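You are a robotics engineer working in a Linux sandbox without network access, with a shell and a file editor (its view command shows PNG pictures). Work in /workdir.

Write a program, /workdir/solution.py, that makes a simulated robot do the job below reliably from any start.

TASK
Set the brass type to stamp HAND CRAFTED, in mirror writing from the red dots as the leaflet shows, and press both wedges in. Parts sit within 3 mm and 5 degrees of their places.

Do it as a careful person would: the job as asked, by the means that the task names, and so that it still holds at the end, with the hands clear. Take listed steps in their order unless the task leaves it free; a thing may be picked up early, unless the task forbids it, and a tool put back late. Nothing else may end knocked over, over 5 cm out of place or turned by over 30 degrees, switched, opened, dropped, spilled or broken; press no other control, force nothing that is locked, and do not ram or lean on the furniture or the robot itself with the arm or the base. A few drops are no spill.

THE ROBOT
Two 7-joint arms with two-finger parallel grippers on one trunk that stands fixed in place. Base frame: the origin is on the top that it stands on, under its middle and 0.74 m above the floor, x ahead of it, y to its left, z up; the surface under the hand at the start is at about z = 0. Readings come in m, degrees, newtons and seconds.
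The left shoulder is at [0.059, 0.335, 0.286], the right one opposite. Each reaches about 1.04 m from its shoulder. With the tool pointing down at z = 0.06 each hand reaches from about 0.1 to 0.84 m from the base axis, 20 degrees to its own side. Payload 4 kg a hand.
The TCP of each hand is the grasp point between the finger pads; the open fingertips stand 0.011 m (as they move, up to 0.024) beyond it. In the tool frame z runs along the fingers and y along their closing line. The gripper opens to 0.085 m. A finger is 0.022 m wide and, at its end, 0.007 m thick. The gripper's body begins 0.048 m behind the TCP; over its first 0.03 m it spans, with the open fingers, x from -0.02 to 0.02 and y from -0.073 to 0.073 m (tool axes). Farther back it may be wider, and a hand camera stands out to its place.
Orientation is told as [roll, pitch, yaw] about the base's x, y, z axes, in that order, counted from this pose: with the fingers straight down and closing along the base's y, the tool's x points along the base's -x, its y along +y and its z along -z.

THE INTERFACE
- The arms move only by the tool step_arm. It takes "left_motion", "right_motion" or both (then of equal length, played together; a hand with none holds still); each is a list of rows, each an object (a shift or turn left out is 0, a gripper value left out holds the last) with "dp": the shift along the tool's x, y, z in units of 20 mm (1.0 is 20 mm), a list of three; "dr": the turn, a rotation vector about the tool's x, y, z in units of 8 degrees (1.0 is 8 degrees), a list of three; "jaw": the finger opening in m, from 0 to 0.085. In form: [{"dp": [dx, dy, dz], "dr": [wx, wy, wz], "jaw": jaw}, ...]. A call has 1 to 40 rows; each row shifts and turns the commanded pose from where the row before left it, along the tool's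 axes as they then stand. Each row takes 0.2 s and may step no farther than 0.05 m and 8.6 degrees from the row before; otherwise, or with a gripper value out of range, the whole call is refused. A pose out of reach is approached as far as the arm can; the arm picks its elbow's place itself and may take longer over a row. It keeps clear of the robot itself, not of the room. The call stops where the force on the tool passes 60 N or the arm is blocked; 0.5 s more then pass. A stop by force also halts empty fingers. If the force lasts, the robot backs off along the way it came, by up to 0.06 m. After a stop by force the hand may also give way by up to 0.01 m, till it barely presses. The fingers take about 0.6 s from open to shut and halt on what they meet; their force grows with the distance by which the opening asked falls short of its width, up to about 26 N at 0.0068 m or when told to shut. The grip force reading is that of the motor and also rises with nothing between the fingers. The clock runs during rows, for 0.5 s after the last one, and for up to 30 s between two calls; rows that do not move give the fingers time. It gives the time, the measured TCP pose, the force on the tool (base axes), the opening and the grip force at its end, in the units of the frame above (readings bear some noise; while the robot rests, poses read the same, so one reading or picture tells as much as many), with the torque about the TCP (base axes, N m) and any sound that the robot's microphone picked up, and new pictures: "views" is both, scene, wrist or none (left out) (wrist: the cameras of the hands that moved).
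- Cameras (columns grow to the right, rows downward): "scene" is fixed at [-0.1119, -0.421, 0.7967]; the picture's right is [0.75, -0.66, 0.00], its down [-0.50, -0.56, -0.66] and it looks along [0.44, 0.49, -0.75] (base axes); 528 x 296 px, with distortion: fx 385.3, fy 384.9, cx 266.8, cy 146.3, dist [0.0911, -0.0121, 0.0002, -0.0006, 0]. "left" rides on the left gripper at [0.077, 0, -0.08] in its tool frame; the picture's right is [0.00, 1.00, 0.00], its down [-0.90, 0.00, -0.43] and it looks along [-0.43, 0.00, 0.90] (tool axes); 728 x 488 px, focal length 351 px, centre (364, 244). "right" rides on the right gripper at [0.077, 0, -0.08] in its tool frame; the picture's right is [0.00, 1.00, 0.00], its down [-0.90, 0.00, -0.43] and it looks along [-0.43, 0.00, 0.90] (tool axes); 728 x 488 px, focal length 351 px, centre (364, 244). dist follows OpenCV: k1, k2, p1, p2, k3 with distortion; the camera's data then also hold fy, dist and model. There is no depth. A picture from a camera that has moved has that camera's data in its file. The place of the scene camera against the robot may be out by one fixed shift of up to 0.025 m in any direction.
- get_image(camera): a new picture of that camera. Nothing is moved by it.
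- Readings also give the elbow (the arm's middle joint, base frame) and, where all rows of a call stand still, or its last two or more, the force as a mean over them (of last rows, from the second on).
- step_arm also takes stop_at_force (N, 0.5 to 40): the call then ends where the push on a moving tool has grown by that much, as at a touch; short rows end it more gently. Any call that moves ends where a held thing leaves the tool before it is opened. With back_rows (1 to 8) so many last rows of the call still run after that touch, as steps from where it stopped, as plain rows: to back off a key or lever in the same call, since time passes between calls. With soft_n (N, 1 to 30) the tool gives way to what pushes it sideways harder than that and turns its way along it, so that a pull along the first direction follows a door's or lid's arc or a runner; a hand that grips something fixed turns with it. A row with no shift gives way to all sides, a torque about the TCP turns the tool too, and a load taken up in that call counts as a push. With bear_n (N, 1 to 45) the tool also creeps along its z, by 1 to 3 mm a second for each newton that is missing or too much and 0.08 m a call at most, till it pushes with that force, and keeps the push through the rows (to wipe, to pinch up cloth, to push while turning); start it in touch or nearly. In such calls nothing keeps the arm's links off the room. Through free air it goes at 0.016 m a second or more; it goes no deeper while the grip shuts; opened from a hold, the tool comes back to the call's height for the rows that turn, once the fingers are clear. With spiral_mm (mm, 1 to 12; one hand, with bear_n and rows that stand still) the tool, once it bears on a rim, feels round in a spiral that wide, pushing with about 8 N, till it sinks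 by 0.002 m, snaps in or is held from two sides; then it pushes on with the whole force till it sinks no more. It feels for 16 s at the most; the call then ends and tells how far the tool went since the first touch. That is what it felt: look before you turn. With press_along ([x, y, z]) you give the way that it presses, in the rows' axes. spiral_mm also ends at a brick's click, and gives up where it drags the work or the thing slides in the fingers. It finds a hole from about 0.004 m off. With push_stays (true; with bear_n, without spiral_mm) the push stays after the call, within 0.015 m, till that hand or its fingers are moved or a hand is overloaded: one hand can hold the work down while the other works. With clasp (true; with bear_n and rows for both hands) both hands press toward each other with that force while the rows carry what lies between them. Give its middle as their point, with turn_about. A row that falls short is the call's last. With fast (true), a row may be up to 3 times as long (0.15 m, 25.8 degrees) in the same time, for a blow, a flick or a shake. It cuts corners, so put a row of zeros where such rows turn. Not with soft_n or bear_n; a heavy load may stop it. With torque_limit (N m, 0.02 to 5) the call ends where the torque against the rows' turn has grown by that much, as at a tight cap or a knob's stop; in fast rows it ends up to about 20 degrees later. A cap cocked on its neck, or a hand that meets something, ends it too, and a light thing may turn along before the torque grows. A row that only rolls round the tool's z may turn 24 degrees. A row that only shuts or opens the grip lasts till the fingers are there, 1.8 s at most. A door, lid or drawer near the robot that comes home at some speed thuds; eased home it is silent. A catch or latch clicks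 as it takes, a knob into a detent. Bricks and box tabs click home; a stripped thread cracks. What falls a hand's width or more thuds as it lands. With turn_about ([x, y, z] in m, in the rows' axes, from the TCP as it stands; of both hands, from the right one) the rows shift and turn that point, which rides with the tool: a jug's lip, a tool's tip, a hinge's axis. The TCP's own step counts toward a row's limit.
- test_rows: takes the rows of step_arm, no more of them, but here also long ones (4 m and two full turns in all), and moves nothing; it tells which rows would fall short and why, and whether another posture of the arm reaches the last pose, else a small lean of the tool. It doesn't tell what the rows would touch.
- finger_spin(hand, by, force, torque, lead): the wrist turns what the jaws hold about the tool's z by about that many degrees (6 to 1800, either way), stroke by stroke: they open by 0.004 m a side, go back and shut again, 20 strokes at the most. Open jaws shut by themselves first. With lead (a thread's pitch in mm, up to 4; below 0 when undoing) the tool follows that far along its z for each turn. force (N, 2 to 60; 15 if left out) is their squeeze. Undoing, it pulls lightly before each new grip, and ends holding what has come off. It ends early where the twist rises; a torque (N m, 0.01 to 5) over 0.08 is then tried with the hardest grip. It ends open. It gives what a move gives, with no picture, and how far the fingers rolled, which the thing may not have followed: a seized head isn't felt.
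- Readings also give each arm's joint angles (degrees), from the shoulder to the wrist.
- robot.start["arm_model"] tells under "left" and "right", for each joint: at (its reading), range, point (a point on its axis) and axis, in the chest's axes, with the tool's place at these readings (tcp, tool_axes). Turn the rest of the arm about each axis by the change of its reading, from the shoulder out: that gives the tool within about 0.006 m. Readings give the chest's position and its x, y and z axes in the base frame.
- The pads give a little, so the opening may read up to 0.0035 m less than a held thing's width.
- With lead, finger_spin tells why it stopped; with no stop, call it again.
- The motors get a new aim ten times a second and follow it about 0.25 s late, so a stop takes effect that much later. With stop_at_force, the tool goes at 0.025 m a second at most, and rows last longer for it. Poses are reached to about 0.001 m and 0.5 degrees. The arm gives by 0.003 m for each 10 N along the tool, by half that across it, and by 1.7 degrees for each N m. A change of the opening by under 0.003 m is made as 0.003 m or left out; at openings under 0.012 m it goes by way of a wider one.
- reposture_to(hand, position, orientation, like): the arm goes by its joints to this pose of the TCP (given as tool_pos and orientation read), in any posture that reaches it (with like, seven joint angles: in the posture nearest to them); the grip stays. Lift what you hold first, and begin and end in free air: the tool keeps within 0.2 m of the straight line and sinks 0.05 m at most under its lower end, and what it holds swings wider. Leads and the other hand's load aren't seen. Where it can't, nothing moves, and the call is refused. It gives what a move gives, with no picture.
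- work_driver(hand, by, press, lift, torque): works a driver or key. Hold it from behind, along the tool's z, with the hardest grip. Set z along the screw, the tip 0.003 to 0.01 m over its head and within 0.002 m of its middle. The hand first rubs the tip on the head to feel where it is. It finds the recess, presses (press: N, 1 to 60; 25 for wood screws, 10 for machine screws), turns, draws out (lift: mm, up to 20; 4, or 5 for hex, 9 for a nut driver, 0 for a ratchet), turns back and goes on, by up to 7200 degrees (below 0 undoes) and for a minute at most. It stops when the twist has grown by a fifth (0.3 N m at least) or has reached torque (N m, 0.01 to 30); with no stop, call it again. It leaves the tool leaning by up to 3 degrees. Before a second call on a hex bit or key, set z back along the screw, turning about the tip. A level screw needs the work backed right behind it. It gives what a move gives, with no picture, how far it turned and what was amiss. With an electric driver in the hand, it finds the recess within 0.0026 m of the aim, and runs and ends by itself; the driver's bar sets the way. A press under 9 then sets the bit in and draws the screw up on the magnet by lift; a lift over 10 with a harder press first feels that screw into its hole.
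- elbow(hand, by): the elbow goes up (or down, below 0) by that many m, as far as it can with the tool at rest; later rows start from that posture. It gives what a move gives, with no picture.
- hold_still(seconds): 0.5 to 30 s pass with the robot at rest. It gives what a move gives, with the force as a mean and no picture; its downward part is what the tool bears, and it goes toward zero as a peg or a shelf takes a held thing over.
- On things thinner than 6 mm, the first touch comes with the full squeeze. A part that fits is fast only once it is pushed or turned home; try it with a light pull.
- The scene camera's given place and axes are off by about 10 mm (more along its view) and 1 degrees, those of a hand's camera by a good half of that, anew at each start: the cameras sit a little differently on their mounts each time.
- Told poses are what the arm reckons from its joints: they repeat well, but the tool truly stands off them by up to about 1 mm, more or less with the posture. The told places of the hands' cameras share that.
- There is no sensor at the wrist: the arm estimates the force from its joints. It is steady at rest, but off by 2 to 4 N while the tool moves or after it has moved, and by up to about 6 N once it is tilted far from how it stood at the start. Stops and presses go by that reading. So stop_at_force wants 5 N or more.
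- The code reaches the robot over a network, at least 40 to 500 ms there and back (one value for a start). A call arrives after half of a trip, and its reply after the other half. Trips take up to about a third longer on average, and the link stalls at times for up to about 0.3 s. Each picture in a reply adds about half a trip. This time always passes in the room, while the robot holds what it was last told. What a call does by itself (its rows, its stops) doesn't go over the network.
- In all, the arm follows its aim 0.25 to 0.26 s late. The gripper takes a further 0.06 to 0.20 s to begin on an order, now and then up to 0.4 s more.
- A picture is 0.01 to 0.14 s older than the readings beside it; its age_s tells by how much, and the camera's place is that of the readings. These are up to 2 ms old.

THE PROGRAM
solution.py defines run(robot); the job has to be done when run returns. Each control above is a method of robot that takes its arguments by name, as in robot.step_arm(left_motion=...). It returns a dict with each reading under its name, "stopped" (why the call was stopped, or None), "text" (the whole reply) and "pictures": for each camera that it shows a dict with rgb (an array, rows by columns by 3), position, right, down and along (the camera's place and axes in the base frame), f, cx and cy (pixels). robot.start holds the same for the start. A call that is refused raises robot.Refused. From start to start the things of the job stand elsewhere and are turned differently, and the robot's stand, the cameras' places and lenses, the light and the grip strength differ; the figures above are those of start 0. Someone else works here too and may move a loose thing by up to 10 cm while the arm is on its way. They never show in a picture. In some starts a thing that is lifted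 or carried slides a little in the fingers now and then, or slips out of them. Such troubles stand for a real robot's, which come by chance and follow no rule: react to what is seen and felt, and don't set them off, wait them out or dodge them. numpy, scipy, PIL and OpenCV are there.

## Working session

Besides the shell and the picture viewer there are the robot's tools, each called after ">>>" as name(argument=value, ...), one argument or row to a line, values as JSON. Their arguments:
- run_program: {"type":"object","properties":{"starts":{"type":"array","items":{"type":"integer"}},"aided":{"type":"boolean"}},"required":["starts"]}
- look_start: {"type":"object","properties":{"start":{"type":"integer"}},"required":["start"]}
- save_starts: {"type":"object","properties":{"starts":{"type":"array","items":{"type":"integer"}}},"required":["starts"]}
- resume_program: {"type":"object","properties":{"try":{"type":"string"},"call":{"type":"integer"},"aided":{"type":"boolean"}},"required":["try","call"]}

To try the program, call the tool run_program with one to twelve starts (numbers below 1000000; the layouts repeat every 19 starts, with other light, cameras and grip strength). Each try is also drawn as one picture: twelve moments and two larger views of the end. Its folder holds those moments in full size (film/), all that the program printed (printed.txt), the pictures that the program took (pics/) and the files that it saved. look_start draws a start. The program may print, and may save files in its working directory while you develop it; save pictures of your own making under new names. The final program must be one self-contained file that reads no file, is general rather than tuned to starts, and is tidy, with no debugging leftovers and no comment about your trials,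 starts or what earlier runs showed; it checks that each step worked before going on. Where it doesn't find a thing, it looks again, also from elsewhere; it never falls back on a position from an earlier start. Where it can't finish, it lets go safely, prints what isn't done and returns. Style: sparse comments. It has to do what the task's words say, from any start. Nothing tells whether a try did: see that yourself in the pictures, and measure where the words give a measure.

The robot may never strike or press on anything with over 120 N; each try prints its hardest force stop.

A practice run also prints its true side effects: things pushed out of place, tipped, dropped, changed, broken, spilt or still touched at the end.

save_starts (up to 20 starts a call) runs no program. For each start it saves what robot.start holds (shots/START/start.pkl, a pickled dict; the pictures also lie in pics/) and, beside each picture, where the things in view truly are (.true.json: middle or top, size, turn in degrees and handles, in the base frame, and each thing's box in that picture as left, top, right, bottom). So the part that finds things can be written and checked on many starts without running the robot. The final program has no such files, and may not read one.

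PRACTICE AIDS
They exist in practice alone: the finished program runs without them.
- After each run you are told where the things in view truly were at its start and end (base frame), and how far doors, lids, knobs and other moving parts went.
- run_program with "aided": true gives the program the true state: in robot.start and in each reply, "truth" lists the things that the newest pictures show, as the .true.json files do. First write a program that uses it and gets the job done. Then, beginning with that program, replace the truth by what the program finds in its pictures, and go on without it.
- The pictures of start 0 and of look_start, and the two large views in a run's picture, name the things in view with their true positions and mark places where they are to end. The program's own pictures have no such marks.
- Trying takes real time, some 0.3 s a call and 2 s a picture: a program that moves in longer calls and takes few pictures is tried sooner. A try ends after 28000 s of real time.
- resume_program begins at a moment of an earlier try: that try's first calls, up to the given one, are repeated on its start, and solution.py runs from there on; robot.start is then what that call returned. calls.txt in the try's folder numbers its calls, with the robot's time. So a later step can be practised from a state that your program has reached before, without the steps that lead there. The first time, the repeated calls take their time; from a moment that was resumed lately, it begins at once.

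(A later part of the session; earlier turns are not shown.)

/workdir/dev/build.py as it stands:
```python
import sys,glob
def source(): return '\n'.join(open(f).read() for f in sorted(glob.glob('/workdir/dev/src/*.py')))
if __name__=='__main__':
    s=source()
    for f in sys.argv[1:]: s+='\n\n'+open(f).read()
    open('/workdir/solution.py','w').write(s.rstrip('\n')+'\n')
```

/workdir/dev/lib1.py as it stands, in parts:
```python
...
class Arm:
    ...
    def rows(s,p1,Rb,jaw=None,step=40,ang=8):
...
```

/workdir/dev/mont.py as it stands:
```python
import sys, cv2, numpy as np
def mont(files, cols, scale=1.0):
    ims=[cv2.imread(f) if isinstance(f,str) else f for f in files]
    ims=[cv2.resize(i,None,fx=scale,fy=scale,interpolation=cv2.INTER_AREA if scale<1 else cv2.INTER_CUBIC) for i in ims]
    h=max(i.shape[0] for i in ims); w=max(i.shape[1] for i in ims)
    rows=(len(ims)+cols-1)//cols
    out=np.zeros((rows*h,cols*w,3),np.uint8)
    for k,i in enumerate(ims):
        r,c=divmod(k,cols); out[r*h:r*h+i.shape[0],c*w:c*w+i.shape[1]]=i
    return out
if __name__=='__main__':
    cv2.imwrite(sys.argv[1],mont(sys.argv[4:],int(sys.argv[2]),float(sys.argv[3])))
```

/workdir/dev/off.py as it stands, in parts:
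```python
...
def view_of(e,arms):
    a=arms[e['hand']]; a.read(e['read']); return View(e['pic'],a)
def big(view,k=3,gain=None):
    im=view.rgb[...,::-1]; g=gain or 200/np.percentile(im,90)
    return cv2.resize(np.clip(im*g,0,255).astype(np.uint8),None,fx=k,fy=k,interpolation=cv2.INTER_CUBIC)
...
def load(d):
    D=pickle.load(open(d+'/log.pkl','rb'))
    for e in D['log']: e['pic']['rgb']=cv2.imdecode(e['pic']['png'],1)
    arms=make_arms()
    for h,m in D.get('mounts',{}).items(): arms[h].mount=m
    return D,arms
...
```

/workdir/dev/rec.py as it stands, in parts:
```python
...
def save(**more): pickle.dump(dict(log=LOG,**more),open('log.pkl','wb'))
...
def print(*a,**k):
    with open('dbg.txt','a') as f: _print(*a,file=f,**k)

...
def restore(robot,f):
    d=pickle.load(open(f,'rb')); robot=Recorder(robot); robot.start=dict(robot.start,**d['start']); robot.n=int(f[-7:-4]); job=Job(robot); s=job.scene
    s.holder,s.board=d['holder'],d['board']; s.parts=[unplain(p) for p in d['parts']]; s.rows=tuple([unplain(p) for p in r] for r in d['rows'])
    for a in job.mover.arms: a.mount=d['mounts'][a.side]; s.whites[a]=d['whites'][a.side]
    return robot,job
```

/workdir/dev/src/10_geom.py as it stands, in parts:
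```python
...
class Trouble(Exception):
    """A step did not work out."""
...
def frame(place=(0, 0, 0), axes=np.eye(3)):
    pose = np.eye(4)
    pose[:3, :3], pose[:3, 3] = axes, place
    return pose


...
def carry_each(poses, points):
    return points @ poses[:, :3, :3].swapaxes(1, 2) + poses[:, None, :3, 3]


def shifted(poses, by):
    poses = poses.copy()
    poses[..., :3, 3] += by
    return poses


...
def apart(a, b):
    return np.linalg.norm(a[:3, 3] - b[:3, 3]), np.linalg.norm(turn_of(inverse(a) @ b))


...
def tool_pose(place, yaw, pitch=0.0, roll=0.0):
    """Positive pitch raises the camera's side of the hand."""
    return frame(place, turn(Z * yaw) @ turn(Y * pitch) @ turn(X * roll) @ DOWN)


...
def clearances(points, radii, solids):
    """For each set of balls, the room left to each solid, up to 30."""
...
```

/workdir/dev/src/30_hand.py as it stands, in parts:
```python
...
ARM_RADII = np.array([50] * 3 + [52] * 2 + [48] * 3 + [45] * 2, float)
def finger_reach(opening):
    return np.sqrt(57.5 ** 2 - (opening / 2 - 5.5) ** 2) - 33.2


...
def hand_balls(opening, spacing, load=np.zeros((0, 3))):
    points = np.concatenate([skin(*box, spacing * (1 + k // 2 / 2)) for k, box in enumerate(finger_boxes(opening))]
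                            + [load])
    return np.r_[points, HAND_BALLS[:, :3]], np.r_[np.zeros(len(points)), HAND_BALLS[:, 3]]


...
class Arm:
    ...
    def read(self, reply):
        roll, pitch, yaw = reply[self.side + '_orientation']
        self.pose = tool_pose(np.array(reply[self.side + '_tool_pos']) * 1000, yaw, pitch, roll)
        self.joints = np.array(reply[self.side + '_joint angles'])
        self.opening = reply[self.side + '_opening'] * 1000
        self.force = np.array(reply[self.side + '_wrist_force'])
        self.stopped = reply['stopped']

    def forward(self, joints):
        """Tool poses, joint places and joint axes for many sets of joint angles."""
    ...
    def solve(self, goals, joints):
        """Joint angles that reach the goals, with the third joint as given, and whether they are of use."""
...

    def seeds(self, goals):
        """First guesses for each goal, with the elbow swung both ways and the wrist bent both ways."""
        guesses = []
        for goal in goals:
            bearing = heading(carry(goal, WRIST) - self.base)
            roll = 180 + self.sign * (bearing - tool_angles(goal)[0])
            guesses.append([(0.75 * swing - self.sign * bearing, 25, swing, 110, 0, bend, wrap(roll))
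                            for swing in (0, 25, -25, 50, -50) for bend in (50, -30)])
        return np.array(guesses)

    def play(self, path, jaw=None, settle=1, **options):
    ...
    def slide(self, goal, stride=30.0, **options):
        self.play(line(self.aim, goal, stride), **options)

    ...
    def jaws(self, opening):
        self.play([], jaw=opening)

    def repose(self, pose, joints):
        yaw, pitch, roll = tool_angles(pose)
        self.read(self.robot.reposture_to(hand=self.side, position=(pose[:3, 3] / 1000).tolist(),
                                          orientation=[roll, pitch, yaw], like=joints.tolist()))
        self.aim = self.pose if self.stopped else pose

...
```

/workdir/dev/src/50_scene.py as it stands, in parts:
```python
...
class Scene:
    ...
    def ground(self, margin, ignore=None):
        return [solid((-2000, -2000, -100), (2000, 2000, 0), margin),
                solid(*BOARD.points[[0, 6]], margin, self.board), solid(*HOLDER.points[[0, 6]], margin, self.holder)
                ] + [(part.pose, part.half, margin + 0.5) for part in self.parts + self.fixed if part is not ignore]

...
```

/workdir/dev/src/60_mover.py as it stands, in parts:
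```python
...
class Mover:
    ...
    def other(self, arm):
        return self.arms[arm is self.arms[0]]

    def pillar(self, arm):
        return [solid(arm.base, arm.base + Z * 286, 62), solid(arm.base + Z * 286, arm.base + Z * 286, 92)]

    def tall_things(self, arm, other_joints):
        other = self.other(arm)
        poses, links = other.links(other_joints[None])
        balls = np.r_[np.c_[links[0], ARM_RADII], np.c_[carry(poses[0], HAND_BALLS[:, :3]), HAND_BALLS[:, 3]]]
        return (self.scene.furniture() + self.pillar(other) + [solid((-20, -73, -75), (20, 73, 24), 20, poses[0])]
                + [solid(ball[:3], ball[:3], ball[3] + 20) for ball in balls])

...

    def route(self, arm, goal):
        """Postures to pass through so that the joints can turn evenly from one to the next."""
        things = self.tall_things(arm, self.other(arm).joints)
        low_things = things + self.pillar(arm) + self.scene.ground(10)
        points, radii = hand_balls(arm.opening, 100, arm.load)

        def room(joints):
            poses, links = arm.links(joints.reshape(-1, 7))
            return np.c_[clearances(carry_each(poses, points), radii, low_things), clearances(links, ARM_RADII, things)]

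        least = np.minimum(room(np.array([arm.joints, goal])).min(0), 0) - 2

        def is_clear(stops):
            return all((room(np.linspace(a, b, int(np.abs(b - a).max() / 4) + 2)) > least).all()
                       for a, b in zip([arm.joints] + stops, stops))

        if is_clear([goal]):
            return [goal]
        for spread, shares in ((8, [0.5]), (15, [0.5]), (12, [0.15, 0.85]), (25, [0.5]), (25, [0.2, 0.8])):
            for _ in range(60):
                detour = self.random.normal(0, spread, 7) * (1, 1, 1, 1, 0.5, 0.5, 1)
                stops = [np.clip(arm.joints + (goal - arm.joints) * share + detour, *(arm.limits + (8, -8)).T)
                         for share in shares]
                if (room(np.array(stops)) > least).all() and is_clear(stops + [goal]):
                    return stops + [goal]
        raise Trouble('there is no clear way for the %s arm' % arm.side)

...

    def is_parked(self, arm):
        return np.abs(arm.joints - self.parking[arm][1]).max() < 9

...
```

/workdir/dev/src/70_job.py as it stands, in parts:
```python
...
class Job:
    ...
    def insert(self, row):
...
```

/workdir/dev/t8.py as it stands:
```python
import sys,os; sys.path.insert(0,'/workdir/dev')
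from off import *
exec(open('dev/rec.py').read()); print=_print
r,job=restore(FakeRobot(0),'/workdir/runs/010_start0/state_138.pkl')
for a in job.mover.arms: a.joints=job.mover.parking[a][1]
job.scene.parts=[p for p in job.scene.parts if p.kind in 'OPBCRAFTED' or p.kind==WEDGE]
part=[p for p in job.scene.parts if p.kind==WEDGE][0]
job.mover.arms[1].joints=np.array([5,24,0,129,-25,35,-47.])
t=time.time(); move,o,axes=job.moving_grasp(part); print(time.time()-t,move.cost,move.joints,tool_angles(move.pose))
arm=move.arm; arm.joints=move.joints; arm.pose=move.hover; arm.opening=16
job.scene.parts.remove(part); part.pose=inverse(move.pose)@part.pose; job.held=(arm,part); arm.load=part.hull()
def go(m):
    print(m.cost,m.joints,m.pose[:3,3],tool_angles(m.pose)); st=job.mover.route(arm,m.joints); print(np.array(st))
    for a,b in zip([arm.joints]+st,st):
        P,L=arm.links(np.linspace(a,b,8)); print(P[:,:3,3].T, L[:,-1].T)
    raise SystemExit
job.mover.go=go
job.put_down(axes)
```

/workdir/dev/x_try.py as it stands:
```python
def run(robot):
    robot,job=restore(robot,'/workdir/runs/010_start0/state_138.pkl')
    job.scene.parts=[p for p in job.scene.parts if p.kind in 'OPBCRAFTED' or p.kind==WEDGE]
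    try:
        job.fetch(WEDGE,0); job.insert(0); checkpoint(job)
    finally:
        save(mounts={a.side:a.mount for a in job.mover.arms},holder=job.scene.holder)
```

```bash
cd /workdir; python3 - <<'E'
s=open('dev/src/60_mover.py').read()
a=s.index("    def route(self"); b=s.index("    def is_parked")
s=s[:a]+'''    def ways(self, arm, goal):
        """Lists of postures that lead to the goal: direct, with the hand on a line or an arch, then roundabout."""
        yield [goal]
        shares = np.linspace(0, 1, int(np.abs(goal - arm.joints).max() / 40) + 3)[1:-1, None]
        start, end = arm.forward(np.array([arm.joints, goal]))[0][:, :3, 3]
        for arch in (0, 30, 70, 120):
            places = start + (end - start) * shares + arch * np.sin(np.pi * shares) ** 0.5 * Z
            yield [*arm.bend_to(places, arm.joints + (goal - arm.joints) * shares), goal]
        for spread, shares in ((8, [0.5]), (15, [0.5]), (12, [0.15, 0.5, 0.85]), (25, [0.5]), (25, [0.2, 0.5, 0.8])):
            for _ in range(60):
                detour = self.random.normal(0, spread, 7) * (1, 1, 1, 1, 0.5, 0.5, 1)
                yield [arm.joints + (goal - arm.joints) * share + detour for share in shares] + [goal]

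    def route(self, arm, goal):
        things = self.tall_things(arm, self.other(arm).joints)
        low_things = things + self.pillar(arm) + self.scene.ground(10)
        points, radii = hand_balls(arm.opening, 100, arm.load)

        def room(joints):
            poses, links = arm.links(joints)
            return np.c_[clearances(carry_each(poses, points), radii, low_things), clearances(links, ARM_RADII, things),
                         joints - arm.limits[:, 0] - 4, arm.limits[:, 1] - 4 - joints]

        def is_clear(a, b):
            joints = np.linspace(a, b, int(np.abs(b - a).max() / 4) + 2)
            places = arm.forward(joints)[0][:, :3, 3]
            bow = np.linalg.norm(places - np.linspace(places[0], places[-1], len(places)), axis=1).max()
            return bow < 150 and places[[0, -1], 2].min() - places[:, 2].min() < 35 and (room(joints) > least).all()

        least = np.minimum(room(np.array([arm.joints, goal])).min(0), 0) - 2
        for stops in self.ways(arm, goal):
            if (room(np.array(stops)) > least).all() and all(map(is_clear, [arm.joints] + stops, stops)):
                return stops
        raise Trouble('there is no clear way for the %s arm' % arm.side)

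    def leg(self, arm, joints, pose=None):
        """Turns the joints evenly to a posture; a leg that the robot refuses is halved."""
        pose = arm.forward(joints[None])[0][0] if pose is None else pose
        if np.abs(joints - arm.joints).max() < 8:
            arm.slide(pose)
        else:
            try:
                arm.repose(pose, joints)
            except self.robot.Refused:
                self.leg(arm, (arm.joints + joints) / 2)
                self.leg(arm, joints, pose)
        if arm.stopped or max(apart(arm.pose, pose)) > 4:
            raise Trouble(arm.stopped or 'the %s hand fell short' % arm.side)

    def travel(self, arm, pose, joints):
        for stop in self.route(arm, joints)[:-1]:
            self.leg(arm, stop)
        self.leg(arm, joints, pose)

'''+s[b:]
open('dev/src/60_mover.py','w').write(s)
s=open('dev/src/30_hand.py').read()
s=s.replace('''    def seeds(self, goals):''','''    def bend_to(self, places, joints):
        """The postures next to these that put the tool at these places, however it is turned."""
        for _ in range(6):
            poses, pivots, axes = self.forward(joints)
            slopes = np.cross(axes, poses[:, None, :3, 3] - pivots)
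            pull = np.linalg.solve(slopes.swapaxes(1, 2) @ slopes + 900 * np.eye(3), (places - poses[:, :3, 3])[..., None])
            joints = joints + np.degrees(slopes @ pull)[..., 0]
        return joints

    def seeds(self, goals):''')
open('dev/src/30_hand.py','w').write(s)
E
python3 dev/t8.py;python3 dev/build.py dev/rec.py dev/x_try.py
```

```text
1.9629132747650146 12.172521548752716 [ 33.4  40.2  25.  105.  -16.8  67.5  11.3] [-169.5  -28.     0. ]
7.994525687660812 [  69.5   51.6    0.   131.2 -129.8  -60.1   -2.5] [ 299.9 -275.2   37.9] [118.5  62.   -0. ]
[[  43.2   19.5   29.4  103.6  -40.7   53.    -4.1]
 [  55.8   23.5   20.7  112.7  -80.2    8.3   -8.9]
 [  68.5   27.5   11.9  121.9 -119.8  -36.4  -13.7]
 [  69.5   51.6    0.   131.2 -129.8  -60.1   -2.5]]
[[ 349.6  368.7  387.6  405.9  423.1  439.2  453.8  466.6]
 [-224.6 -198.4 -172.2 -146.4 -121.4  -97.5  -75.1  -54.6]
 [  90.6  101.7  116.5  134.9  157.   182.5  211.4  243.4]] [[ 492.3  487.4  481.4  474.2  466.   457.   447.1  436.5]
 [-183.3 -178.1 -173.9 -170.9 -169.  -168.4 -169.1 -171.1]
 [ 362.4  387.2  411.8  436.2  460.1  483.6  506.6  528.9]]
[[466.6 478.6 489.1 498.2 505.7 511.4 515.  516. ]
 [-54.6 -22.4   4.8  26.7  43.   53.5  58.4  57.8]
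 [243.4 243.2 243.4 243.2 241.7 238.5 233.3 225.8]] [[ 436.5  428.2  418.9  408.7  397.6  385.7  373.1  359.7]
 [-171.1 -154.2 -138.  -122.6 -108.   -94.3  -81.6  -69.8]
 [ 528.9  519.1  509.3  499.5  489.8  480.1  470.5  460.9]]
[[516.  514.1 508.7 499.6 486.5 469.2 447.8 422.4]
 [ 57.8  51.7  40.6  24.8   4.6 -19.5 -47.  -77.1]
 [225.8 216.1 204.7 192.1 179.1 166.5 155.3 146.5]] [[359.7 345.7 331.1 315.9 300.3 284.4 268.1 251.5]
 [-69.8 -59.  -49.3 -40.6 -33.  -26.6 -21.2 -17. ]
 [460.9 451.5 442.1 432.9 423.9 415.  406.3 397.9]]
[[ 422.4  404.1  385.6  367.1  348.9  331.5  315.1  299.9]
 [ -77.1 -104.1 -132.6 -162.  -191.6 -220.8 -248.8 -275.2]
 [ 146.5  123.   104.6   91.3   83.1   80.    81.7   87.9]] [[251.5 243.2 234.2 224.6 214.5 204.1 193.3 182.2]
 [-17.  -12.8 -10.7 -10.6 -12.3 -15.9 -21.1 -27.8]
 [397.9 371.6 345.9 321.  297.2 274.4 252.9 232.7]]
```

```bash
cd /workdir; python3 - <<'E'
s=open('dev/t8.py').read()
s=s.replace("    raise SystemExit","""    things=job.mover.tall_things(arm,job.mover.other(arm).joints); low=things+job.mover.pillar(arm)+job.scene.ground(10)
    pts,rad=hand_balls(16,100,arm.load)
    for k,st in zip(range(5),job.mover.ways(arm,m.joints)):
        print(np.array(st))
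        for a,b in zip([arm.joints]+st,st):
            P,L=arm.links(np.linspace(a,b,10)); c=clearances(carry_each(P,pts),rad,low).min(0); d=clearances(L,ARM_RADII,things).min(0)
            print('   ',c.min().round(),c.argmin(),d.min().round(),d.argmin(),P[:,2,3].round(),len(things))
    raise SystemExit""").replace("print(P[:,:3,3].T, L[:,-1].T)","pass")
open('dev/t8.py','w').write(s)
E
python3 dev/t8.py
```

```text
1.799612045288086 12.172521548752716 [ 33.4  40.2  25.  105.  -16.8  67.5  11.3] [-169.5  -28.     0. ]
7.994525687660812 [  69.5   51.6    0.   131.2 -129.8  -60.1   -2.5] [ 299.9 -275.2   37.9] [118.5  62.   -0. ]
[[  43.2   19.5   29.4  103.6  -40.7   53.    -4.1]
 [  55.8   23.5   20.7  112.7  -80.2    8.3   -8.9]
 [  68.5   27.5   11.9  121.9 -119.8  -36.4  -13.7]
 [  69.5   51.6    0.   131.2 -129.8  -60.1   -2.5]]
[[  69.5   51.6    0.   131.2 -129.8  -60.1   -2.5]]
    -60.0 33 25.0 3 [ 91.  48.  19.   0. -13. -21. -20.  -5.  30.  88.] 31
[[  31.2   29.6   31.   122.9  -31.2   49.3    8.5]
 [  35.5   17.9   30.3  144.2  -56.    18.4    5.8]
 [  54.2   20.1   16.2  151.1  -87.   -16.4    3. ]
 [  67.5   36.4    3.6  144.  -113.1  -42.2    0.3]
 [  69.5   51.6    0.   131.2 -129.8  -60.1   -2.5]]
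    23.0 39 25.0 3 [91. 90. 90. 89. 89. 89. 89. 89. 90. 90.] 31
    24.0 39 30.0 0 [90. 89. 88. 87. 87. 87. 88. 88. 89. 89.] 31
    22.0 34 30.0 0 [89. 87. 85. 84. 83. 83. 83. 84. 86. 89.] 31
    26.0 34 30.0 0 [89. 88. 87. 86. 85. 85. 85. 86. 87. 88.] 31
    30.0 0 30.0 0 [88. 88. 88. 88. 88. 88. 88. 88. 88. 88.] 31
[[  30.6   25.3   31.8  123.5  -30.5   50.9    8.5]
 [  34.3   10.3   31.8  146.3  -55.2   19.2    5.8]
 [  55.2   11.6   16.5  153.7  -87.2  -18.3    3. ]
 [  69.5   31.8    3.4  145.7 -113.8  -44.5    0.3]
 [  69.5   51.6    0.   131.2 -129.8  -60.1   -2.5]]
    28.0 39 25.0 3 [ 91.  93.  95.  98. 100. 103. 105. 108. 110. 113.] 31
    30.0 0 30.0 0 [113. 113. 113. 114. 115. 116. 117. 117. 118. 119.] 31
    30.0 0 30.0 0 [119. 117. 115. 114. 113. 113. 113. 114. 116. 118.] 31
    30.0 0 30.0 0 [118. 116. 115. 113. 112. 111. 110. 110. 111. 111.] 31
    30.0 0 30.0 0 [111. 109. 107. 105. 102. 100.  97.  94.  91.  88.] 31
[[  29.7   19.5   32.7  124.   -29.7   53.2    8.5]
 [  32.7    0.    33.7  148.6  -54.1   20.2    5.8]
 [  56.8   -0.7   16.7  156.9  -87.4  -21.2    3. ]
 [  72.4   25.3    3.1  147.8 -114.7  -48.1    0.3]
 [  69.5   51.6    0.   131.2 -129.8  -60.1   -2.5]]
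    28.0 39 25.0 3 [ 91.  97. 103. 109. 115. 121. 127. 133. 138. 144.] 31
    30.0 0 30.0 0 [144. 145. 147. 149. 151. 153. 155. 157. 158. 158.] 31
    30.0 0 30.0 0 [158. 157. 156. 155. 155. 154. 154. 155. 156. 157.] 31
    30.0 0 30.0 0 [157. 154. 152. 149. 147. 145. 144. 143. 142. 142.] 31
    30.0 0 30.0 0 [142. 138. 133. 127. 122. 116. 109. 102.  95.  88.] 31
[[  28.8   12.4   33.7  124.3  -29.    55.9    8.5]
 [  31.2  -12.8   36.1  150.8  -52.9   21.3    5.8]
 [  60.3  -17.9   17.1  160.5  -87.3  -25.9    3. ]
 [  76.7   16.9    2.2  150.2 -116.   -53.4    0.3]
 [  69.5   51.6    0.   131.2 -129.8  -60.1   -2.5]]
    28.0 39 25.0 3 [ 91. 102. 113. 123. 134. 144. 154. 164. 173. 182.] 31
    30.0 0 30.0 0 [182. 186. 189. 193. 197. 201. 204. 206. 207. 207.] 31
    19.0 32 30.0 0 [207. 207. 208. 208. 208. 208. 207. 207. 206. 206.] 31
    19.0 32 30.0 0 [206. 202. 198. 195. 191. 188. 185. 183. 181. 180.] 31
    30.0 0 30.0 0 [180. 173. 165. 156. 147. 136. 125. 113. 101.  88.] 31
```

```bash
cd /workdir; python3 - <<'E'
s=open('dev/src/30_hand.py').read()
a=s.index("    def bend_to"); b=s.index("    def seeds")
s=s[:a]+'''    def bend_to(self, places, joints):
        """The postures next to these that put the tool at the height of these places, and as near them as can be."""
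        weights = np.array([0.15, 0.15, 1])
        for _ in range(8):
            poses, pivots, axes = self.forward(joints)
            slopes = np.cross(axes, poses[:, None, :3, 3] - pivots) * weights
            misses = (places - poses[:, :3, 3]) * weights
            pull = np.linalg.solve(slopes.swapaxes(1, 2) @ slopes + 4000 * np.eye(3), misses[..., None])
            joints = np.clip(joints + np.degrees(slopes @ pull)[..., 0], *(self.limits + (7, -7)).T)
        return joints

'''+s[b:]
open('dev/src/30_hand.py','w').write(s)
E
python3 dev/t8.py | head -24;python3 dev/build.py dev/rec.py dev/x_try.py
```

```text
1.8147799968719482 12.172521548752716 [ 33.4  40.2  25.  105.  -16.8  67.5  11.3] [-169.5  -28.     0. ]
7.994525687660812 [  69.5   51.6    0.   131.2 -129.8  -60.1   -2.5] [ 299.9 -275.2   37.9] [118.5  62.   -0. ]
[[  31.3   29.7   30.8  122.6  -30.8   49.5    8.5]
 [  34.8   19.7   30.4  138.   -54.1   21.7    5.8]
 [  52.4   22.1   16.8  138.   -92.7  -16.5    3. ]
 [  66.1   37.8    4.8  138.  -117.9  -44.3    0.3]
 [  69.5   51.6    0.   131.2 -129.8  -60.1   -2.5]]
[[  69.5   51.6    0.   131.2 -129.8  -60.1   -2.5]]
    -60.0 33 25.0 3 [ 91.  48.  19.   0. -13. -21. -20.  -5.  30.  88.] 31
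[[  31.3   29.7   30.8  122.6  -30.8   49.5    8.5]
 [  34.8   19.7   30.4  138.   -54.1   21.7    5.8]
 [  52.4   22.1   16.8  138.   -92.7  -16.5    3. ]
 [  66.1   37.8    4.8  138.  -117.9  -44.3    0.3]
 [  69.5   51.6    0.   131.2 -129.8  -60.1   -2.5]]
    23.0 39 25.0 3 [91. 90. 90. 89. 89. 89. 89. 89. 90. 90.] 31
    23.0 38 30.0 0 [90. 89. 89. 89. 90. 91. 93. 95. 96. 98.] 31
    21.0 38 30.0 0 [ 98.  99. 100. 102. 104. 106. 108. 110. 112. 114.] 31
    10.0 38 30.0 0 [114. 108. 101.  96.  92.  88.  86.  85.  85.  87.] 31
    30.0 0 30.0 0 [87. 86. 86. 85. 85. 85. 86. 86. 87. 88.] 31
[[  30.6   25.5   31.5  123.1  -30.    51.2    8.5]
 [  33.6   13.4   31.4  138.   -53.    23.4    5.8]
 [  52.8   15.5   17.2  138.   -94.   -18.     3. ]
 [  67.4   33.7    5.3  138.  -119.7  -47.1    0.3]
 [  69.5   51.6    0.   131.2 -129.8  -60.1   -2.5]]
```

>>> resume_program(
  try="010_start0",
  call=138,
  aided=true,
)

```text
start 0: the program ran to its end; ended at 331 s after 37 calls; force stops 0; side effects: none; picture: runs/012_start0/film.png
truly, at the start (base frame, m): diamond type block middle [0.368, 0.219, 0.023], turned 14.0 degrees; letter h type block middle [0.402, -0.299, 0.023], turned 125.0 degrees; letter a type block middle [0.249, 0.121, 0.023], turned -37.0 degrees; letter n type block middle [0.147, -0.12, 0.011], turned 15.0 degrees; letter d type block middle [0.331, 0.107, 0.023], turned -108.0 degrees; diamond type block middle [0.382, 0.294, 0.023], turned 57.0 degrees; letter c type block middle [0.244, 0.208, 0.023], turned -143.0 degrees; letter r type block middle [0.218, -0.097, 0.023], turned 29.0 degrees; letter a type block middle [0.397, -0.166, 0.023], turned 79.0 degrees; letter f type block middle [0.393, -0.243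, 0.023], turned -130.0 degrees; letter t type block middle [0.248, -0.139, 0.023], turned 146.0 degrees; letter e type block middle [0.165, -0.03, 0.011], turned 175.0 degrees; letter d type block middle [0.249, 0.05, 0.023], turned -86.0 degrees; locking wedge middle [0.335, -0.227, 0.018], turned -170.0 degrees; locking wedge middle [0.155, -0.169, 0.006], turned -73.0 degrees; type leaflet middle [0.616, -0.04, 0.133], turned -92.0 degrees
truly, at the end (base frame, m): diamond type block middle [0.352, -0.078, 0.034], turned -90.0 degrees; letter h type block middle [0.352, -0.062, 0.034], turned 90.0 degrees; letter a type block middle [0.249, 0.121, 0.023], turned -37.0 degrees; letter n type block middle [0.352, -0.035, 0.034], turned 90.0 degrees; letter d type block middle [0.331, 0.107, 0.023], turned -108.0 degrees; diamond type block middle [0.352, -0.006, 0.034], turned 90.0 degrees; letter c type block middle [0.244, 0.208, 0.023], turned -143.0 degrees; letter r type block middle [0.218, -0.097, 0.023], turned 29.0 degrees; letter a type block middle [0.352, -0.048, 0.034], turned -90.0 degrees; letter f type block middle [0.393, -0.243, 0.023], turned -130.0 degrees; letter t type block middle [0.248, -0.139, 0.023], turned 146.0 degrees; letter e type block middle [0.165, -0.03, 0.011], turned 175.0 degrees; letter d type block middle [0.352, -0.022, 0.034], turned -90.0 degrees; locking wedge middle [0.352, 0.011, 0.035], turned -90.0 degrees; locking wedge middle [0.155, -0.169, 0.006], turned -73.0 degrees; type holder middle [0.33, -0.035, 0.022], turned -90.0 degrees
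```

```bash
cd /workdir; d=$(ls -d runs/* | tail -1); tail -n +10 $d/trace.txt | cut -c1-140; cat $d/dbg.txt; ls $d
```

```text
148 287.9 repo r [ 348.9 -210.6   90.9] [   2.2  -14.9 -144.2] q [ 32  30   8 116   1  49  10] o 16.1 F [ 1.3 -0.2  0.7]  
149 289.9 repo r [ 348.7 -197.    89.7] [   9.2   -0.1 -114.1] q [ 29  21  -4 133  24  23  11] o 16.1 F [ 1.5 -0.3  0.5]  
150 292.4 repo r [ 411.6 -161.4  105.6] [ 19.9  15.7 -88.8] q [ 13  21  -8 138  60  -6   8] o 16.1 F [ 0.5 -0.6  0.2]  
151 294.8 repo r [ 400.7 -162.2   92.9] [ 20.7  38.2 -76.8] q [-11  35  -6 138  86 -38  14] o 16.1 F [ 3.  -0.4  0.7]  
152 296.6 repo r [ 347.7 -157.5   88.1] [ -0.3  62.2 -98.4] q [-24  53  -2 139  97 -58  14] o 16.1 F [ 2.1  0.5 -0.5]  
153 297.5 step r [ 347.4 -157.4   57.8] [ -0.3  62.1 -98.3] q [-24  59  -2 138  94 -57  19] o 16.1 F [ 1.6 -0.9  0.5]  
154 299.1 step r [ 347.  -157.    36.9] [ -0.3  62.2 -98.3] q [-23  63  -2 137  93 -58  22] o 16.1 F [ 1.8 -0.1  1.1]  
155 300.1 step r [ 347.1 -157.1   36.8] [ -0.3  62.4 -98.3] q [-23  63  -2 137  93 -58  22] o 16.1 F [ 1.9 -1.2  5.5]  
156 302.0 step r [ 347.1 -157.2   36.8] [ -0.3  62.4 -98.3] q [-23  63  -2 137  93 -58  22] o 22.7 F [ 2.  -0.2  0.7]  
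157 303.2 step r [ 347.3 -157.1   85.4] [  0.2  61.5 -98.5] q [-24  53  -3 140  96 -57  15] o 22.7 F [ 2.1 -1.1  0. ]  
158 305.5 repo r [ 400.6 -140.1   93.1] [ 26.5  35.6 -66.2] q [-10  36  -9 138  83 -37  23] o 22.7 F [0.7 0.2 1.2]  
159 307.8 repo r [ 397.4 -123.3  102.3] [ 23.6  14.2 -70.5] q [ 12  23 -13 138  51  -9  32] o 22.7 F [ 1.9 -0.1  1.8]  
160 310.0 repo r [ 349.7 -139.8   92.3] [ 11.8   4.4 -82.9] q [ 26  21 -11 134  25  14  37] o 22.7 F [2.3 0.  0.3]  
161 312.1 repo r [ 350.4 -133.7   94.7] [  0.1   0.  -98. ] q [ 34  25   0 122   0  33  48] o 22.7 F [ 1.5 -0.8  1.4]  
162 313.5 step r [ 350.4 -133.7   94.7] [  0.1   0.  -97.9] q [ 34  25   0 122   0  33  48] o 39.9 F [ 1.4 -0.8  1.3]  
163 314.3 step r [ 350.4 -133.7   94.7] [  0.1   0.  -97.9] q [ 34  25   0 122   0  33  48] o 39.9 F [ 1.4 -0.9  1.3]  
164 315.9 step r [ 351.2 -128.5   98.3] [  0.2   0.1 -98.8] q [ 34  25   0 121   0  34  46] o 39.9 F [ 0.5 -1.4  0.8]  
165 317.1 step r [ 351.1 -128.6   98.2] [  0.2   0.1 -98.8] q [ 34  25   0 121   0  34  46] o 28.0 F [ 0.4 -1.4  0.7]  
166 319.9 step r [ 351.5 -129.2   47.8] [  0.1   0.1 -98.8] q [ 34  32   0 123   1  24  46] o 28.0 F [1.2 0.  1.2]  
167 321.1 step r [ 351.6 -129.2   47.9] [  0.1   0.1 -98.8] q [ 34  32   0 124   1  24  46] o 16.1 F [1.3 0.  1. ]  
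168 322.2 step r [ 351.9 -128.9   98.8] [  0.2   0.1 -98.8] q [ 34  25  -1 121   1  34  46] o 16.1 F [ 1.3 -0.9  1.3]  
169 323.9 repo r [352.4  19.4  98. ] [  0.1   0.  -90.2] q [ 51  34   1 102  -1  44  40] o 16.1 F [ 1.5 -0.2 -0.4]  
170 324.6 step r [352.7  19.   98.3] [  0.1   0.  -90.2] q [ 50  34   1 102  -1  44  40] o 16.1 F [ 1.4 -0.2 -0.5]  
171 325.7 step r [351.7  16.6  85.4] [  0.1   0.  -90.2] q [ 50  35   1 103   0  42  40] o 16.1 F [1.2 0.6 0.6]  
172 327.7 step r [351.9  16.6  60.5] [  0.2   0.1 -90.2] q [ 50  38   0 104   0  38  40] o 16.1 F [ 1.2 -0.8  2.5] stopped in row 2 (right h
173 328.7 step r [351.8  16.5  60.3] [  0.1   0.  -90.2] q [ 50  38   0 104   0  38  40] o 22.7 F [ 1.2 -1.   1.3]  
174 329.9 step r [352.8  19.7  97.9] [  0.   -0.1 -90.2] q [ 50  34   0 101   0  44  40] o 22.7 F [ 1.6 -0.3  0.3]  
175 330.6 step r [352.8  19.5  97.5] [ -0.1  -0.2 -90.2] q [ 50  34   0 101   0  44  40] o 22.7 F [ 1.7 -0.2  0.2]  
grip [-0.1 -0.   0.1] [ 0.  -0.7 -0. ] 0.6984695929809709
holder [-0.5 -1.1  0. ] [0.  0.  0.2]
down 1.254373534619745 [0. 0. 0.] stopped in row 2 (right hand): the force on the tool changed by as much as was asked; the commanded pose now lies on the row's line, as far along as the tool got [ 1.2 -0.8  2.5]
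set wedge 0.6758126524127084 [-45.7  22.1   1.9] [-0.5 -0.   0.4] [ 0.1 -0.  -0.2]
calls.txt
dbg.txt
film
film.png
log.pkl
pics
printed.txt
solution.py
state_175.pkl
trace.txt
```

```bash
cd /workdir; python3 - <<'E'
import sys; sys.path.insert(0,'dev')
from off import *
D,arms=load('runs/012_start0')
for e in D['log'][-3:]:
    for t in e['truth']:
        if 'wedge' in t['name'] or 'diamond' in t['name']: print(e['n'],t)
ims=[big(view_of(e,arms),2)[200:900,300:1100] for e in D['log'][-2:]]
cv2.imwrite('dev/m.png',mont(ims,2,0.8))
E
```

```text
163 {'name': 'diamond type block', 'centre': [0.352, -0.078, 0.034], 'size': [0.019, 0.016, 0.022], 'yaw': -90.0, 'tilt': 0, 'foot_top_z': [0.023, 0.045]}
163 {'name': 'diamond type block', 'centre': [0.352, -0.006, 0.034], 'size': [0.019, 0.016, 0.022], 'yaw': 90.0, 'tilt': 0, 'foot_top_z': [0.023, 0.045]}
163 {'name': 'locking wedge', 'centre': [0.351, -0.135, 0.022], 'size': [0.012, 0.016, 0.021], 'yaw': -98.0, 'tilt': 0, 'foot_top_z': [0.012, 0.033]}
163 {'name': 'locking wedge', 'centre': [0.155, -0.169, 0.006], 'size': [0.012, 0.016, 0.021], 'yaw': -73.0, 'tilt': 90, 'foot_top_z': [0.0, 0.012]}
170 {'name': 'diamond type block', 'centre': [0.352, -0.078, 0.034], 'size': [0.019, 0.016, 0.022], 'yaw': -90.0, 'tilt': 0, 'foot_top_z': [0.023, 0.045]}
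170 {'name': 'diamond type block', 'centre': [0.352, -0.006, 0.034], 'size': [0.019, 0.016, 0.022], 'yaw': 90.0, 'tilt': 0, 'foot_top_z': [0.023, 0.045]}
170 {'name': 'locking wedge', 'centre': [0.353, 0.013, 0.073], 'size': [0.012, 0.016, 0.021], 'yaw': -90.0, 'tilt': 0, 'foot_top_z': [0.062, 0.083]}
170 {'name': 'locking wedge', 'centre': [0.155, -0.169, 0.006], 'size': [0.012, 0.016, 0.021], 'yaw': -73.0, 'tilt': 90, 'foot_top_z': [0.0, 0.012]}
175 {'name': 'diamond type block', 'centre': [0.352, -0.078, 0.034], 'size': [0.019, 0.016, 0.022], 'yaw': -90.0, 'tilt': 0, 'foot_top_z': [0.023, 0.045]}
175 {'name': 'diamond type block', 'centre': [0.352, -0.006, 0.034], 'size': [0.019, 0.016, 0.022], 'yaw': 90.0, 'tilt': 0, 'foot_top_z': [0.023, 0.045]}
175 {'name': 'locking wedge', 'centre': [0.352, 0.011, 0.035], 'size': [0.012, 0.016, 0.021], 'yaw': -90.0, 'tilt': 0, 'foot_top_z': [0.024, 0.045]}
175 {'name': 'locking wedge', 'centre': [0.155, -0.169, 0.006], 'size': [0.012, 0.016, 0.021], 'yaw': -73.0, 'tilt': 90, 'foot_top_z': [0.0, 0.012]}
```

View /workdir/dev/m.png

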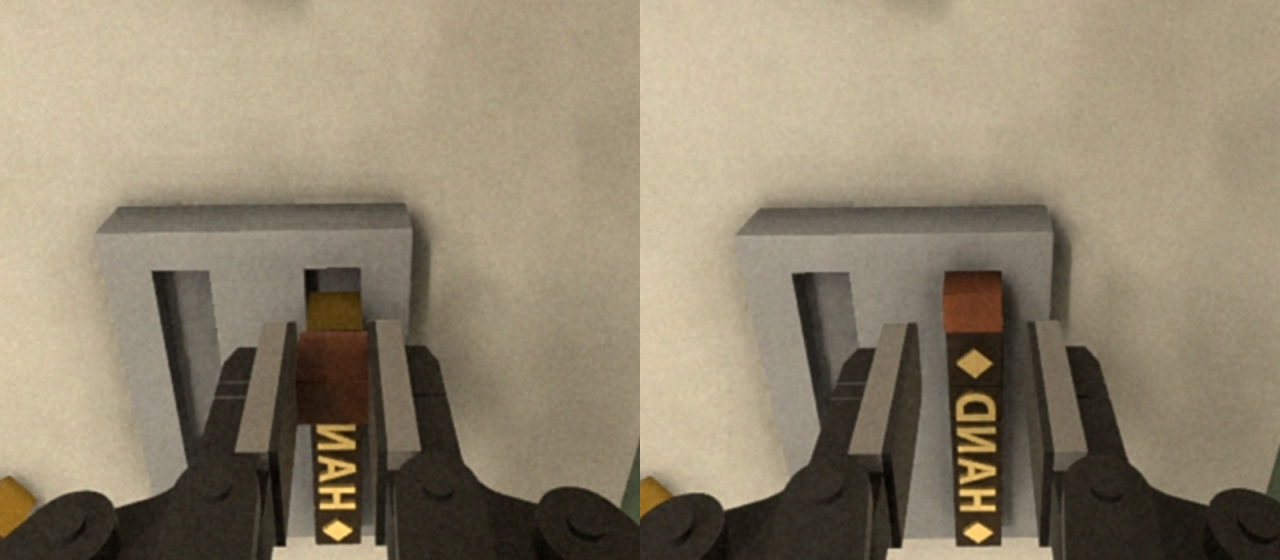

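```bash
cd /workdir; tail -2 runs/012_start0/calls.txt; cat > dev/x_try.py <<'E'
def run(robot):
    robot,job=restore(robot,'/workdir/runs/012_start0/state_175.pkl')
    arm=job.mover.arms[1]; w=job.scene.rows[0][-1]
    def show(r): print(r['text'][:0],arm.aim[:3,3],arm.pose[:3,3],arm.force,arm.stopped,[(t['centre'],t['foot_top_z']) for t in r.get('truth',[]) if t['name']=='locking wedge' and t['centre'][0]>.3],[l for l in r['text'].split('\n') if 'sound' in l or 'click' in l])
    try:
        arm.jaws(0); print(arm.opening,finger_reach(0))
        top=w.pose@frame((0,0,10.5)); p=job.scene.holder[:3,0]
        pose=shifted(tool_pose(top[:3,3]-p*6.5,-90),Z*finger_reach(0))
        arm.slide(shifted(pose,Z*6))
        for d in (2,1,0,-1,-2,-3,-4,-6,-8,-10,-13,-16,-19,-22,-25):
            show(arm.play([shifted(pose,Z*d)],settle=3,views='wrist' if d in(-4,-10,-25) else 'none'))
            if arm.force[2]>48: break
        arm.slide(shifted(pose,Z*35)); show(arm.play([],jaw=23,views='wrist'))
    finally:
        save(mounts={a.side:a.mount for a in job.mover.arms},holder=job.scene.holder)
E
python3 dev/build.py dev/rec.py dev/x_try.py
```

```text
174 329.9 s step_arm
175 330.6 s step_arm
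```

>>> resume_program(
  try="012_start0",
  call=175,
  aided=true,
)

```text
start 0: the program ran to its end; ended at 356 s after 19 calls; force stops 0; side effects: none; picture: runs/013_start0/film.png
truly, at the start (base frame, m): diamond type block middle [0.368, 0.219, 0.023], turned 14.0 degrees; letter h type block middle [0.402, -0.299, 0.023], turned 125.0 degrees; letter a type block middle [0.249, 0.121, 0.023], turned -37.0 degrees; letter n type block middle [0.147, -0.12, 0.011], turned 15.0 degrees; letter d type block middle [0.331, 0.107, 0.023], turned -108.0 degrees; diamond type block middle [0.382, 0.294, 0.023], turned 57.0 degrees; letter c type block middle [0.244, 0.208, 0.023], turned -143.0 degrees; letter r type block middle [0.218, -0.097, 0.023], turned 29.0 degrees; letter a type block middle [0.397, -0.166, 0.023], turned 79.0 degrees; letter f type block middle [0.393, -0.243, 0.023], turned -130.0 degrees; letter t type block middle [0.248, -0.139, 0.023], turned 146.0 degrees; letter e type block middle [0.165, -0.03, 0.011], turned 175.0 degrees; letter d type block middle [0.249, 0.05, 0.023], turned -86.0 degrees; locking wedge middle [0.335, -0.227, 0.018], turned -170.0 degrees; locking wedge middle [0.155, -0.169, 0.006], turned -73.0 degrees; type leaflet middle [0.616, -0.04, 0.133], turned -92.0 degrees
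truly, at the end (base frame, m): diamond type block middle [0.352, -0.078, 0.034], turned -90.0 degrees; letter h type block middle [0.352, -0.062, 0.034], turned 90.0 degrees; letter a type block middle [0.249, 0.121, 0.023], turned -37.0 degrees; letter n type block middle [0.353, -0.035, 0.034], turned 90.0 degrees; letter d type block middle [0.331, 0.107, 0.023], turned -108.0 degrees; diamond type block middle [0.353, -0.005, 0.034], turned 90.0 degrees; letter c type block middle [0.244, 0.208, 0.023], turned -143.0 degrees; letter r type block middle [0.218, -0.097, 0.023], turned 29.0 degrees; letter a type block middle [0.353, -0.048, 0.034], turned -90.0 degrees; letter f type block middle [0.393, -0.243, 0.023], turned -130.0 degrees; letter t type block middle [0.248, -0.139, 0.023], turned 146.0 degrees; letter e type block middle [0.165, -0.03, 0.011], turned 175.0 degrees; letter d type block middle [0.353, -0.022, 0.034], turned -90.0 degrees; locking wedge middle [0.352, 0.012, 0.033], turned -90.0 degrees; locking wedge middle [0.155, -0.169, 0.006], turned -73.0 degrees; type holder middle [0.33, -0.035, 0.022], turned -90.0 degrees
```

```bash
cd /workdir; d=$(ls -d runs/* | tail -1); cut -c1-220 $d/dbg.txt
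```

```text
0.0 24.036352085016738
 [352.2  15.9  70.4] [352.5  15.8  70.3] [ 1.4 -0.3  0.7] None [([0.352, 0.011, 0.035], [0.024, 0.045])] []
 [352.2  15.9  69.4] [352.5  15.8  70.3] [ 1.5 -0.2  0.7] None [([0.352, 0.011, 0.035], [0.024, 0.045])] []
 [352.2  15.9  68.4] [352.5  15.6  69.5] [1.7 0.  1. ] None [([0.352, 0.011, 0.035], [0.024, 0.045])] []
 [352.2  15.9  67.4] [352.8  15.7  68.6] [ 1.6 -0.4  3.6] None [([0.352, 0.011, 0.034], [0.024, 0.045])] []
 [352.2  15.9  66.4] [353.1  16.   68.5] [ 1.4 -0.4  5.7] None [([0.352, 0.011, 0.034], [0.024, 0.045])] []
 [352.2  15.9  65.4] [353.1  16.   68.4] [ 1.5 -0.3  7.3] None [([0.352, 0.011, 0.034], [0.024, 0.045])] []
 [352.2  15.9  64.4] [353.2  16.   68.3] [ 1.5 -0.8  9.2] None [([0.352, 0.011, 0.034], [0.024, 0.045])] []
 [352.2  15.9  62.4] [353.3  16.1  68.2] [ 1.1 -1.  11.3] None [([0.352, 0.012, 0.034], [0.024, 0.045])] []
 [352.2  15.9  60.4] [352.9  16.5  67.1] [ 0.6 -3.1 14.4] None [([0.352, 0.011, 0.033], [0.023, 0.044])] []
 [352.2  15.9  58.4] [352.9  16.5  67. ] [-0.5 -2.8 18.3] None [([0.352, 0.011, 0.033], [0.023, 0.044])] []
 [352.2  15.9  55.4] [353.   16.6  66.9] [-1.6 -4.3 24.4] None [([0.352, 0.011, 0.033], [0.023, 0.044])] []
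 [352.2  15.9  52.4] [353.1  16.7  66.9] [-2.9 -5.7 30.5] None [([0.352, 0.012, 0.033], [0.023, 0.044])] []
 [352.2  15.9  49.4] [353.1  16.8  66.8] [-4.  -7.2 36.7] None [([0.352, 0.012, 0.033], [0.023, 0.044])] []
 [352.2  15.9  46.4] [353.2  16.9  66.7] [-5.4 -8.3 42.8] None [([0.352, 0.012, 0.033], [0.023, 0.044])] []
 [352.2  15.9  43.4] [353.3  17.   66.7] [-6.6 -9.7 48.8] None [([0.352, 0.012, 0.033], [0.023, 0.044])] []
 [352.2  15.9 103.4] [352.1  15.3 103.7] [ 1.6 -0.3  0.4] None [([0.352, 0.012, 0.033], [0.023, 0.044])] []
```

```bash
cd /workdir; cut -c1-200 runs/013_start0/trace.txt | sed -n 7,13p; python3 - <<'E'
import sys; sys.path.insert(0,'dev')
from off import *
D,arms=load('runs/013_start0')
for e in D['log']: print(e['n'],[k for k in e['read']], )
E
sed -n 180,188p runs/013_start0/calls.txt
```

```text
182 339.5 step r [353.1  16.   68.5] [  0.   -0.2 -90.2] q [ 50  37   0 103   0  40  40] o 0.0 F [ 1.4 -0.4  5.7]  
183 340.9 step r [353.1  16.   68.4] [  0.   -0.1 -90.2] q [ 50  37   0 103   0  39  40] o 0.0 F [ 1.5 -0.3  7.3]  
184 342.2 step r [353.2  16.   68.3] [  0.1  -0.1 -90.2] q [ 50  37   0 103   0  39  40] o 0.0 F [ 1.5 -0.8  9.2]  
185 343.7 step r [353.3  16.1  68.2] [  0.1  -0.1 -90.2] q [ 50  37   0 103   0  40  40] o 0.0 F [ 1.1 -1.  11.3]  
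186 345.0 step r [352.9  16.5  67.1] [  0.1  -0.3 -90.3] q [ 50  37   0 103   0  39  40] o 0.0 F [ 0.6 -3.1 14.4]  
187 346.5 step r [352.9  16.5  67. ] [  0.1  -0.2 -90.2] q [ 50  37   0 103   0  39  40] o 0.0 F [-0.5 -2.8 18.3]  
188 347.9 step r [353.   16.6  66.9] [  0.1  -0.2 -90.2] q [ 50  37   0 103   0  39  40] o 0.0 F [-1.6 -4.3 24.4]  
184 ['stopped', 'time', 'left_tool_pos', 'left_orientation', 'left_wrist_force', 'left_mean force', 'left_torque', 'left_opening', 'left_grip_force', 'left_joint angles', 'left_elbow', 'right_tool_pos', 'right_orientation', 'right_wrist_force', 'right_mean force', 'right_torque', 'right_opening', 'right_grip_force', 'right_joint angles', 'right_elbow', "right joints allow a turn about the tool's z of", 'chest position', 'chest axes']
187 ['stopped', 'time', 'left_tool_pos', 'left_orientation', 'left_wrist_force', 'left_mean force', 'left_torque', 'left_opening', 'left_grip_force', 'left_joint angles', 'left_elbow', 'right_tool_pos', 'right_orientation', 'right_wrist_force', 'right_mean force', 'right_torque', 'right_opening', 'right_grip_force', 'right_joint angles', 'right_elbow', "right joints allow a turn about the tool's z of", 'chest position', 'chest axes']
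192 ['stopped', 'time', 'left_tool_pos', 'left_orientation', 'left_wrist_force', 'left_mean force', 'left_torque', 'left_opening', 'left_grip_force', 'left_joint angles', 'left_elbow', 'right_tool_pos', 'right_orientation', 'right_wrist_force', 'right_mean force', 'right_torque', 'right_opening', 'right_grip_force', 'right_joint angles', 'right_elbow', "right joints allow a turn about the tool's z of", 'chest position', 'chest axes']
194 ['stopped', 'time', 'left_tool_pos', 'left_orientation', 'left_wrist_force', 'left_mean force', 'left_torque', 'left_opening', 'left_grip_force', 'left_joint angles', 'left_elbow', 'right_tool_pos', 'right_orientation', 'right_wrist_force', 'right_mean force', 'right_torque', 'right_opening', 'right_grip_force', 'right_joint angles', 'right_elbow', "right joints allow a turn about the tool's z of", 'chest position', 'chest axes']
180 336.8 s step_arm
181 338.1 s step_arm
182 339.5 s step_arm
183 340.9 s step_arm
184 342.2 s step_arm
185 343.7 s step_arm
186 345.0 s step_arm
187 346.5 s step_arm
188 347.9 s step_arm
```

```bash
cd /workdir; cat > dev/x_try.py <<'E'
def run(robot):
    robot,job=restore(robot,'/workdir/runs/012_start0/state_175.pkl')
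    arm=job.mover.arms[1]; w=job.scene.rows[0][-1]
    def show(r): print(arm.aim[:3,3],arm.pose[:3,3],arm.force,arm.stopped,{k:v for k,v in r.items() if k[:4] not in('left','righ','ches','text','pict','trut')},[l for l in r['text'].split('\n') if l[:4] not in('left','righ','ches')])
    try:
        arm.jaws(0)
        top=w.pose@frame((0,0,10.5)); p=job.scene.holder[:3,0]
        pose=shifted(tool_pose(top[:3,3]-p*6.5,-90),Z*finger_reach(0))
        arm.slide(shifted(pose,Z*4))
        show(arm.play([shifted(pose,Z*-2.5)],settle=3))
        show(arm.play([],settle=10,bear_n=45))
        show(arm.play([],settle=10))
        show(arm.play([shifted(pose,Z*-2.5)],settle=3))
        arm.slide(shifted(pose,Z*35)); show(arm.play([],jaw=23,views='wrist'))
    finally:
        save(mounts={a.side:a.mount for a in job.mover.arms},holder=job.scene.holder)
E
python3 dev/build.py dev/rec.py dev/x_try.py
```

```text
(no output)
```

>>> resume_program(
  try="012_start0",
  call=175,
)

```text
start 0: the program ran to its end; ended at 343 s after 8 calls; force stops 0; side effects: none; picture: runs/014_start0/film.png
truly, at the start (base frame, m): diamond type block middle [0.368, 0.219, 0.023], turned 14.0 degrees; letter h type block middle [0.402, -0.299, 0.023], turned 125.0 degrees; letter a type block middle [0.249, 0.121, 0.023], turned -37.0 degrees; letter n type block middle [0.147, -0.12, 0.011], turned 15.0 degrees; letter d type block middle [0.331, 0.107, 0.023], turned -108.0 degrees; diamond type block middle [0.382, 0.294, 0.023], turned 57.0 degrees; letter c type block middle [0.244, 0.208, 0.023], turned -143.0 degrees; letter r type block middle [0.218, -0.097, 0.023], turned 29.0 degrees; letter a type block middle [0.397, -0.166, 0.023], turned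 79.0 degrees; letter f type block middle [0.393, -0.243, 0.023], turned -130.0 degrees; letter t type block middle [0.248, -0.139, 0.023], turned 146.0 degrees; letter e type block middle [0.165, -0.03, 0.011], turned 175.0 degrees; letter d type block middle [0.249, 0.05, 0.023], turned -86.0 degrees; locking wedge middle [0.335, -0.227, 0.018], turned -170.0 degrees; locking wedge middle [0.155, -0.169, 0.006], turned -73.0 degrees; type leaflet middle [0.616, -0.04, 0.133], turned -92.0 degrees
truly, at the end (base frame, m): diamond type block middle [0.352, -0.078, 0.034], turned -90.0 degrees; letter h type block middle [0.352, -0.062, 0.034], turned 90.0 degrees; letter a type block middle [0.249, 0.121, 0.023], turned -37.0 degrees; letter n type block middle [0.353, -0.035, 0.034], turned 90.0 degrees; letter d type block middle [0.331, 0.107, 0.023], turned -108.0 degrees; diamond type block middle [0.353, -0.005, 0.034], turned 90.0 degrees; letter c type block middle [0.244, 0.208, 0.023], turned -143.0 degrees; letter r type block middle [0.218, -0.097, 0.023], turned 29.0 degrees; letter a type block middle [0.353, -0.048, 0.034], turned -90.0 degrees; letter f type block middle [0.393, -0.243, 0.023], turned -130.0 degrees; letter t type block middle [0.248, -0.139, 0.023], turned 146.0 degrees; letter e type block middle [0.165, -0.03, 0.011], turned 175.0 degrees; letter d type block middle [0.353, -0.022, 0.034], turned -90.0 degrees; locking wedge middle [0.352, 0.012, 0.033], turned -90.0 degrees; locking wedge middle [0.155, -0.169, 0.006], turned -73.0 degrees; type holder middle [0.33, -0.035, 0.022], turned -90.0 degrees
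```

```bash
cd /workdir; d=$(ls -d runs/* | tail -1); cut -c1-700 $d/dbg.txt
```

```text
[352.2  15.9  65.9] [352.4  15.8  67.5] [ 0.4 -0.6  4.4] None {'stopped': None, 'time': 334.0, 'heard': 'snap'} ['time: 334.0', 'heard: snap']
[352.2  15.9  65.9] [352.6  15.9  67. ] [-6.5 -9.3 44.8] None {'stopped': None, 'time': 336.6} ['time: 336.6']
[352.2  15.9  65.9] [352.7  16.1  67. ] [-6.2 -9.2 44.7] None {'stopped': None, 'time': 339.1} ['time: 339.1']
[352.2  15.9  65.9] [352.8  16.2  67. ] [-6.2 -9.1 44.5] None {'stopped': None, 'time': 340.5} ['time: 340.5']
[352.2  15.9 103.4] [352.9  15.3  82.8] [ 1.3 -0.6  0.5] None {'stopped': None, 'time': 342.9} ['time: 342.9']
```

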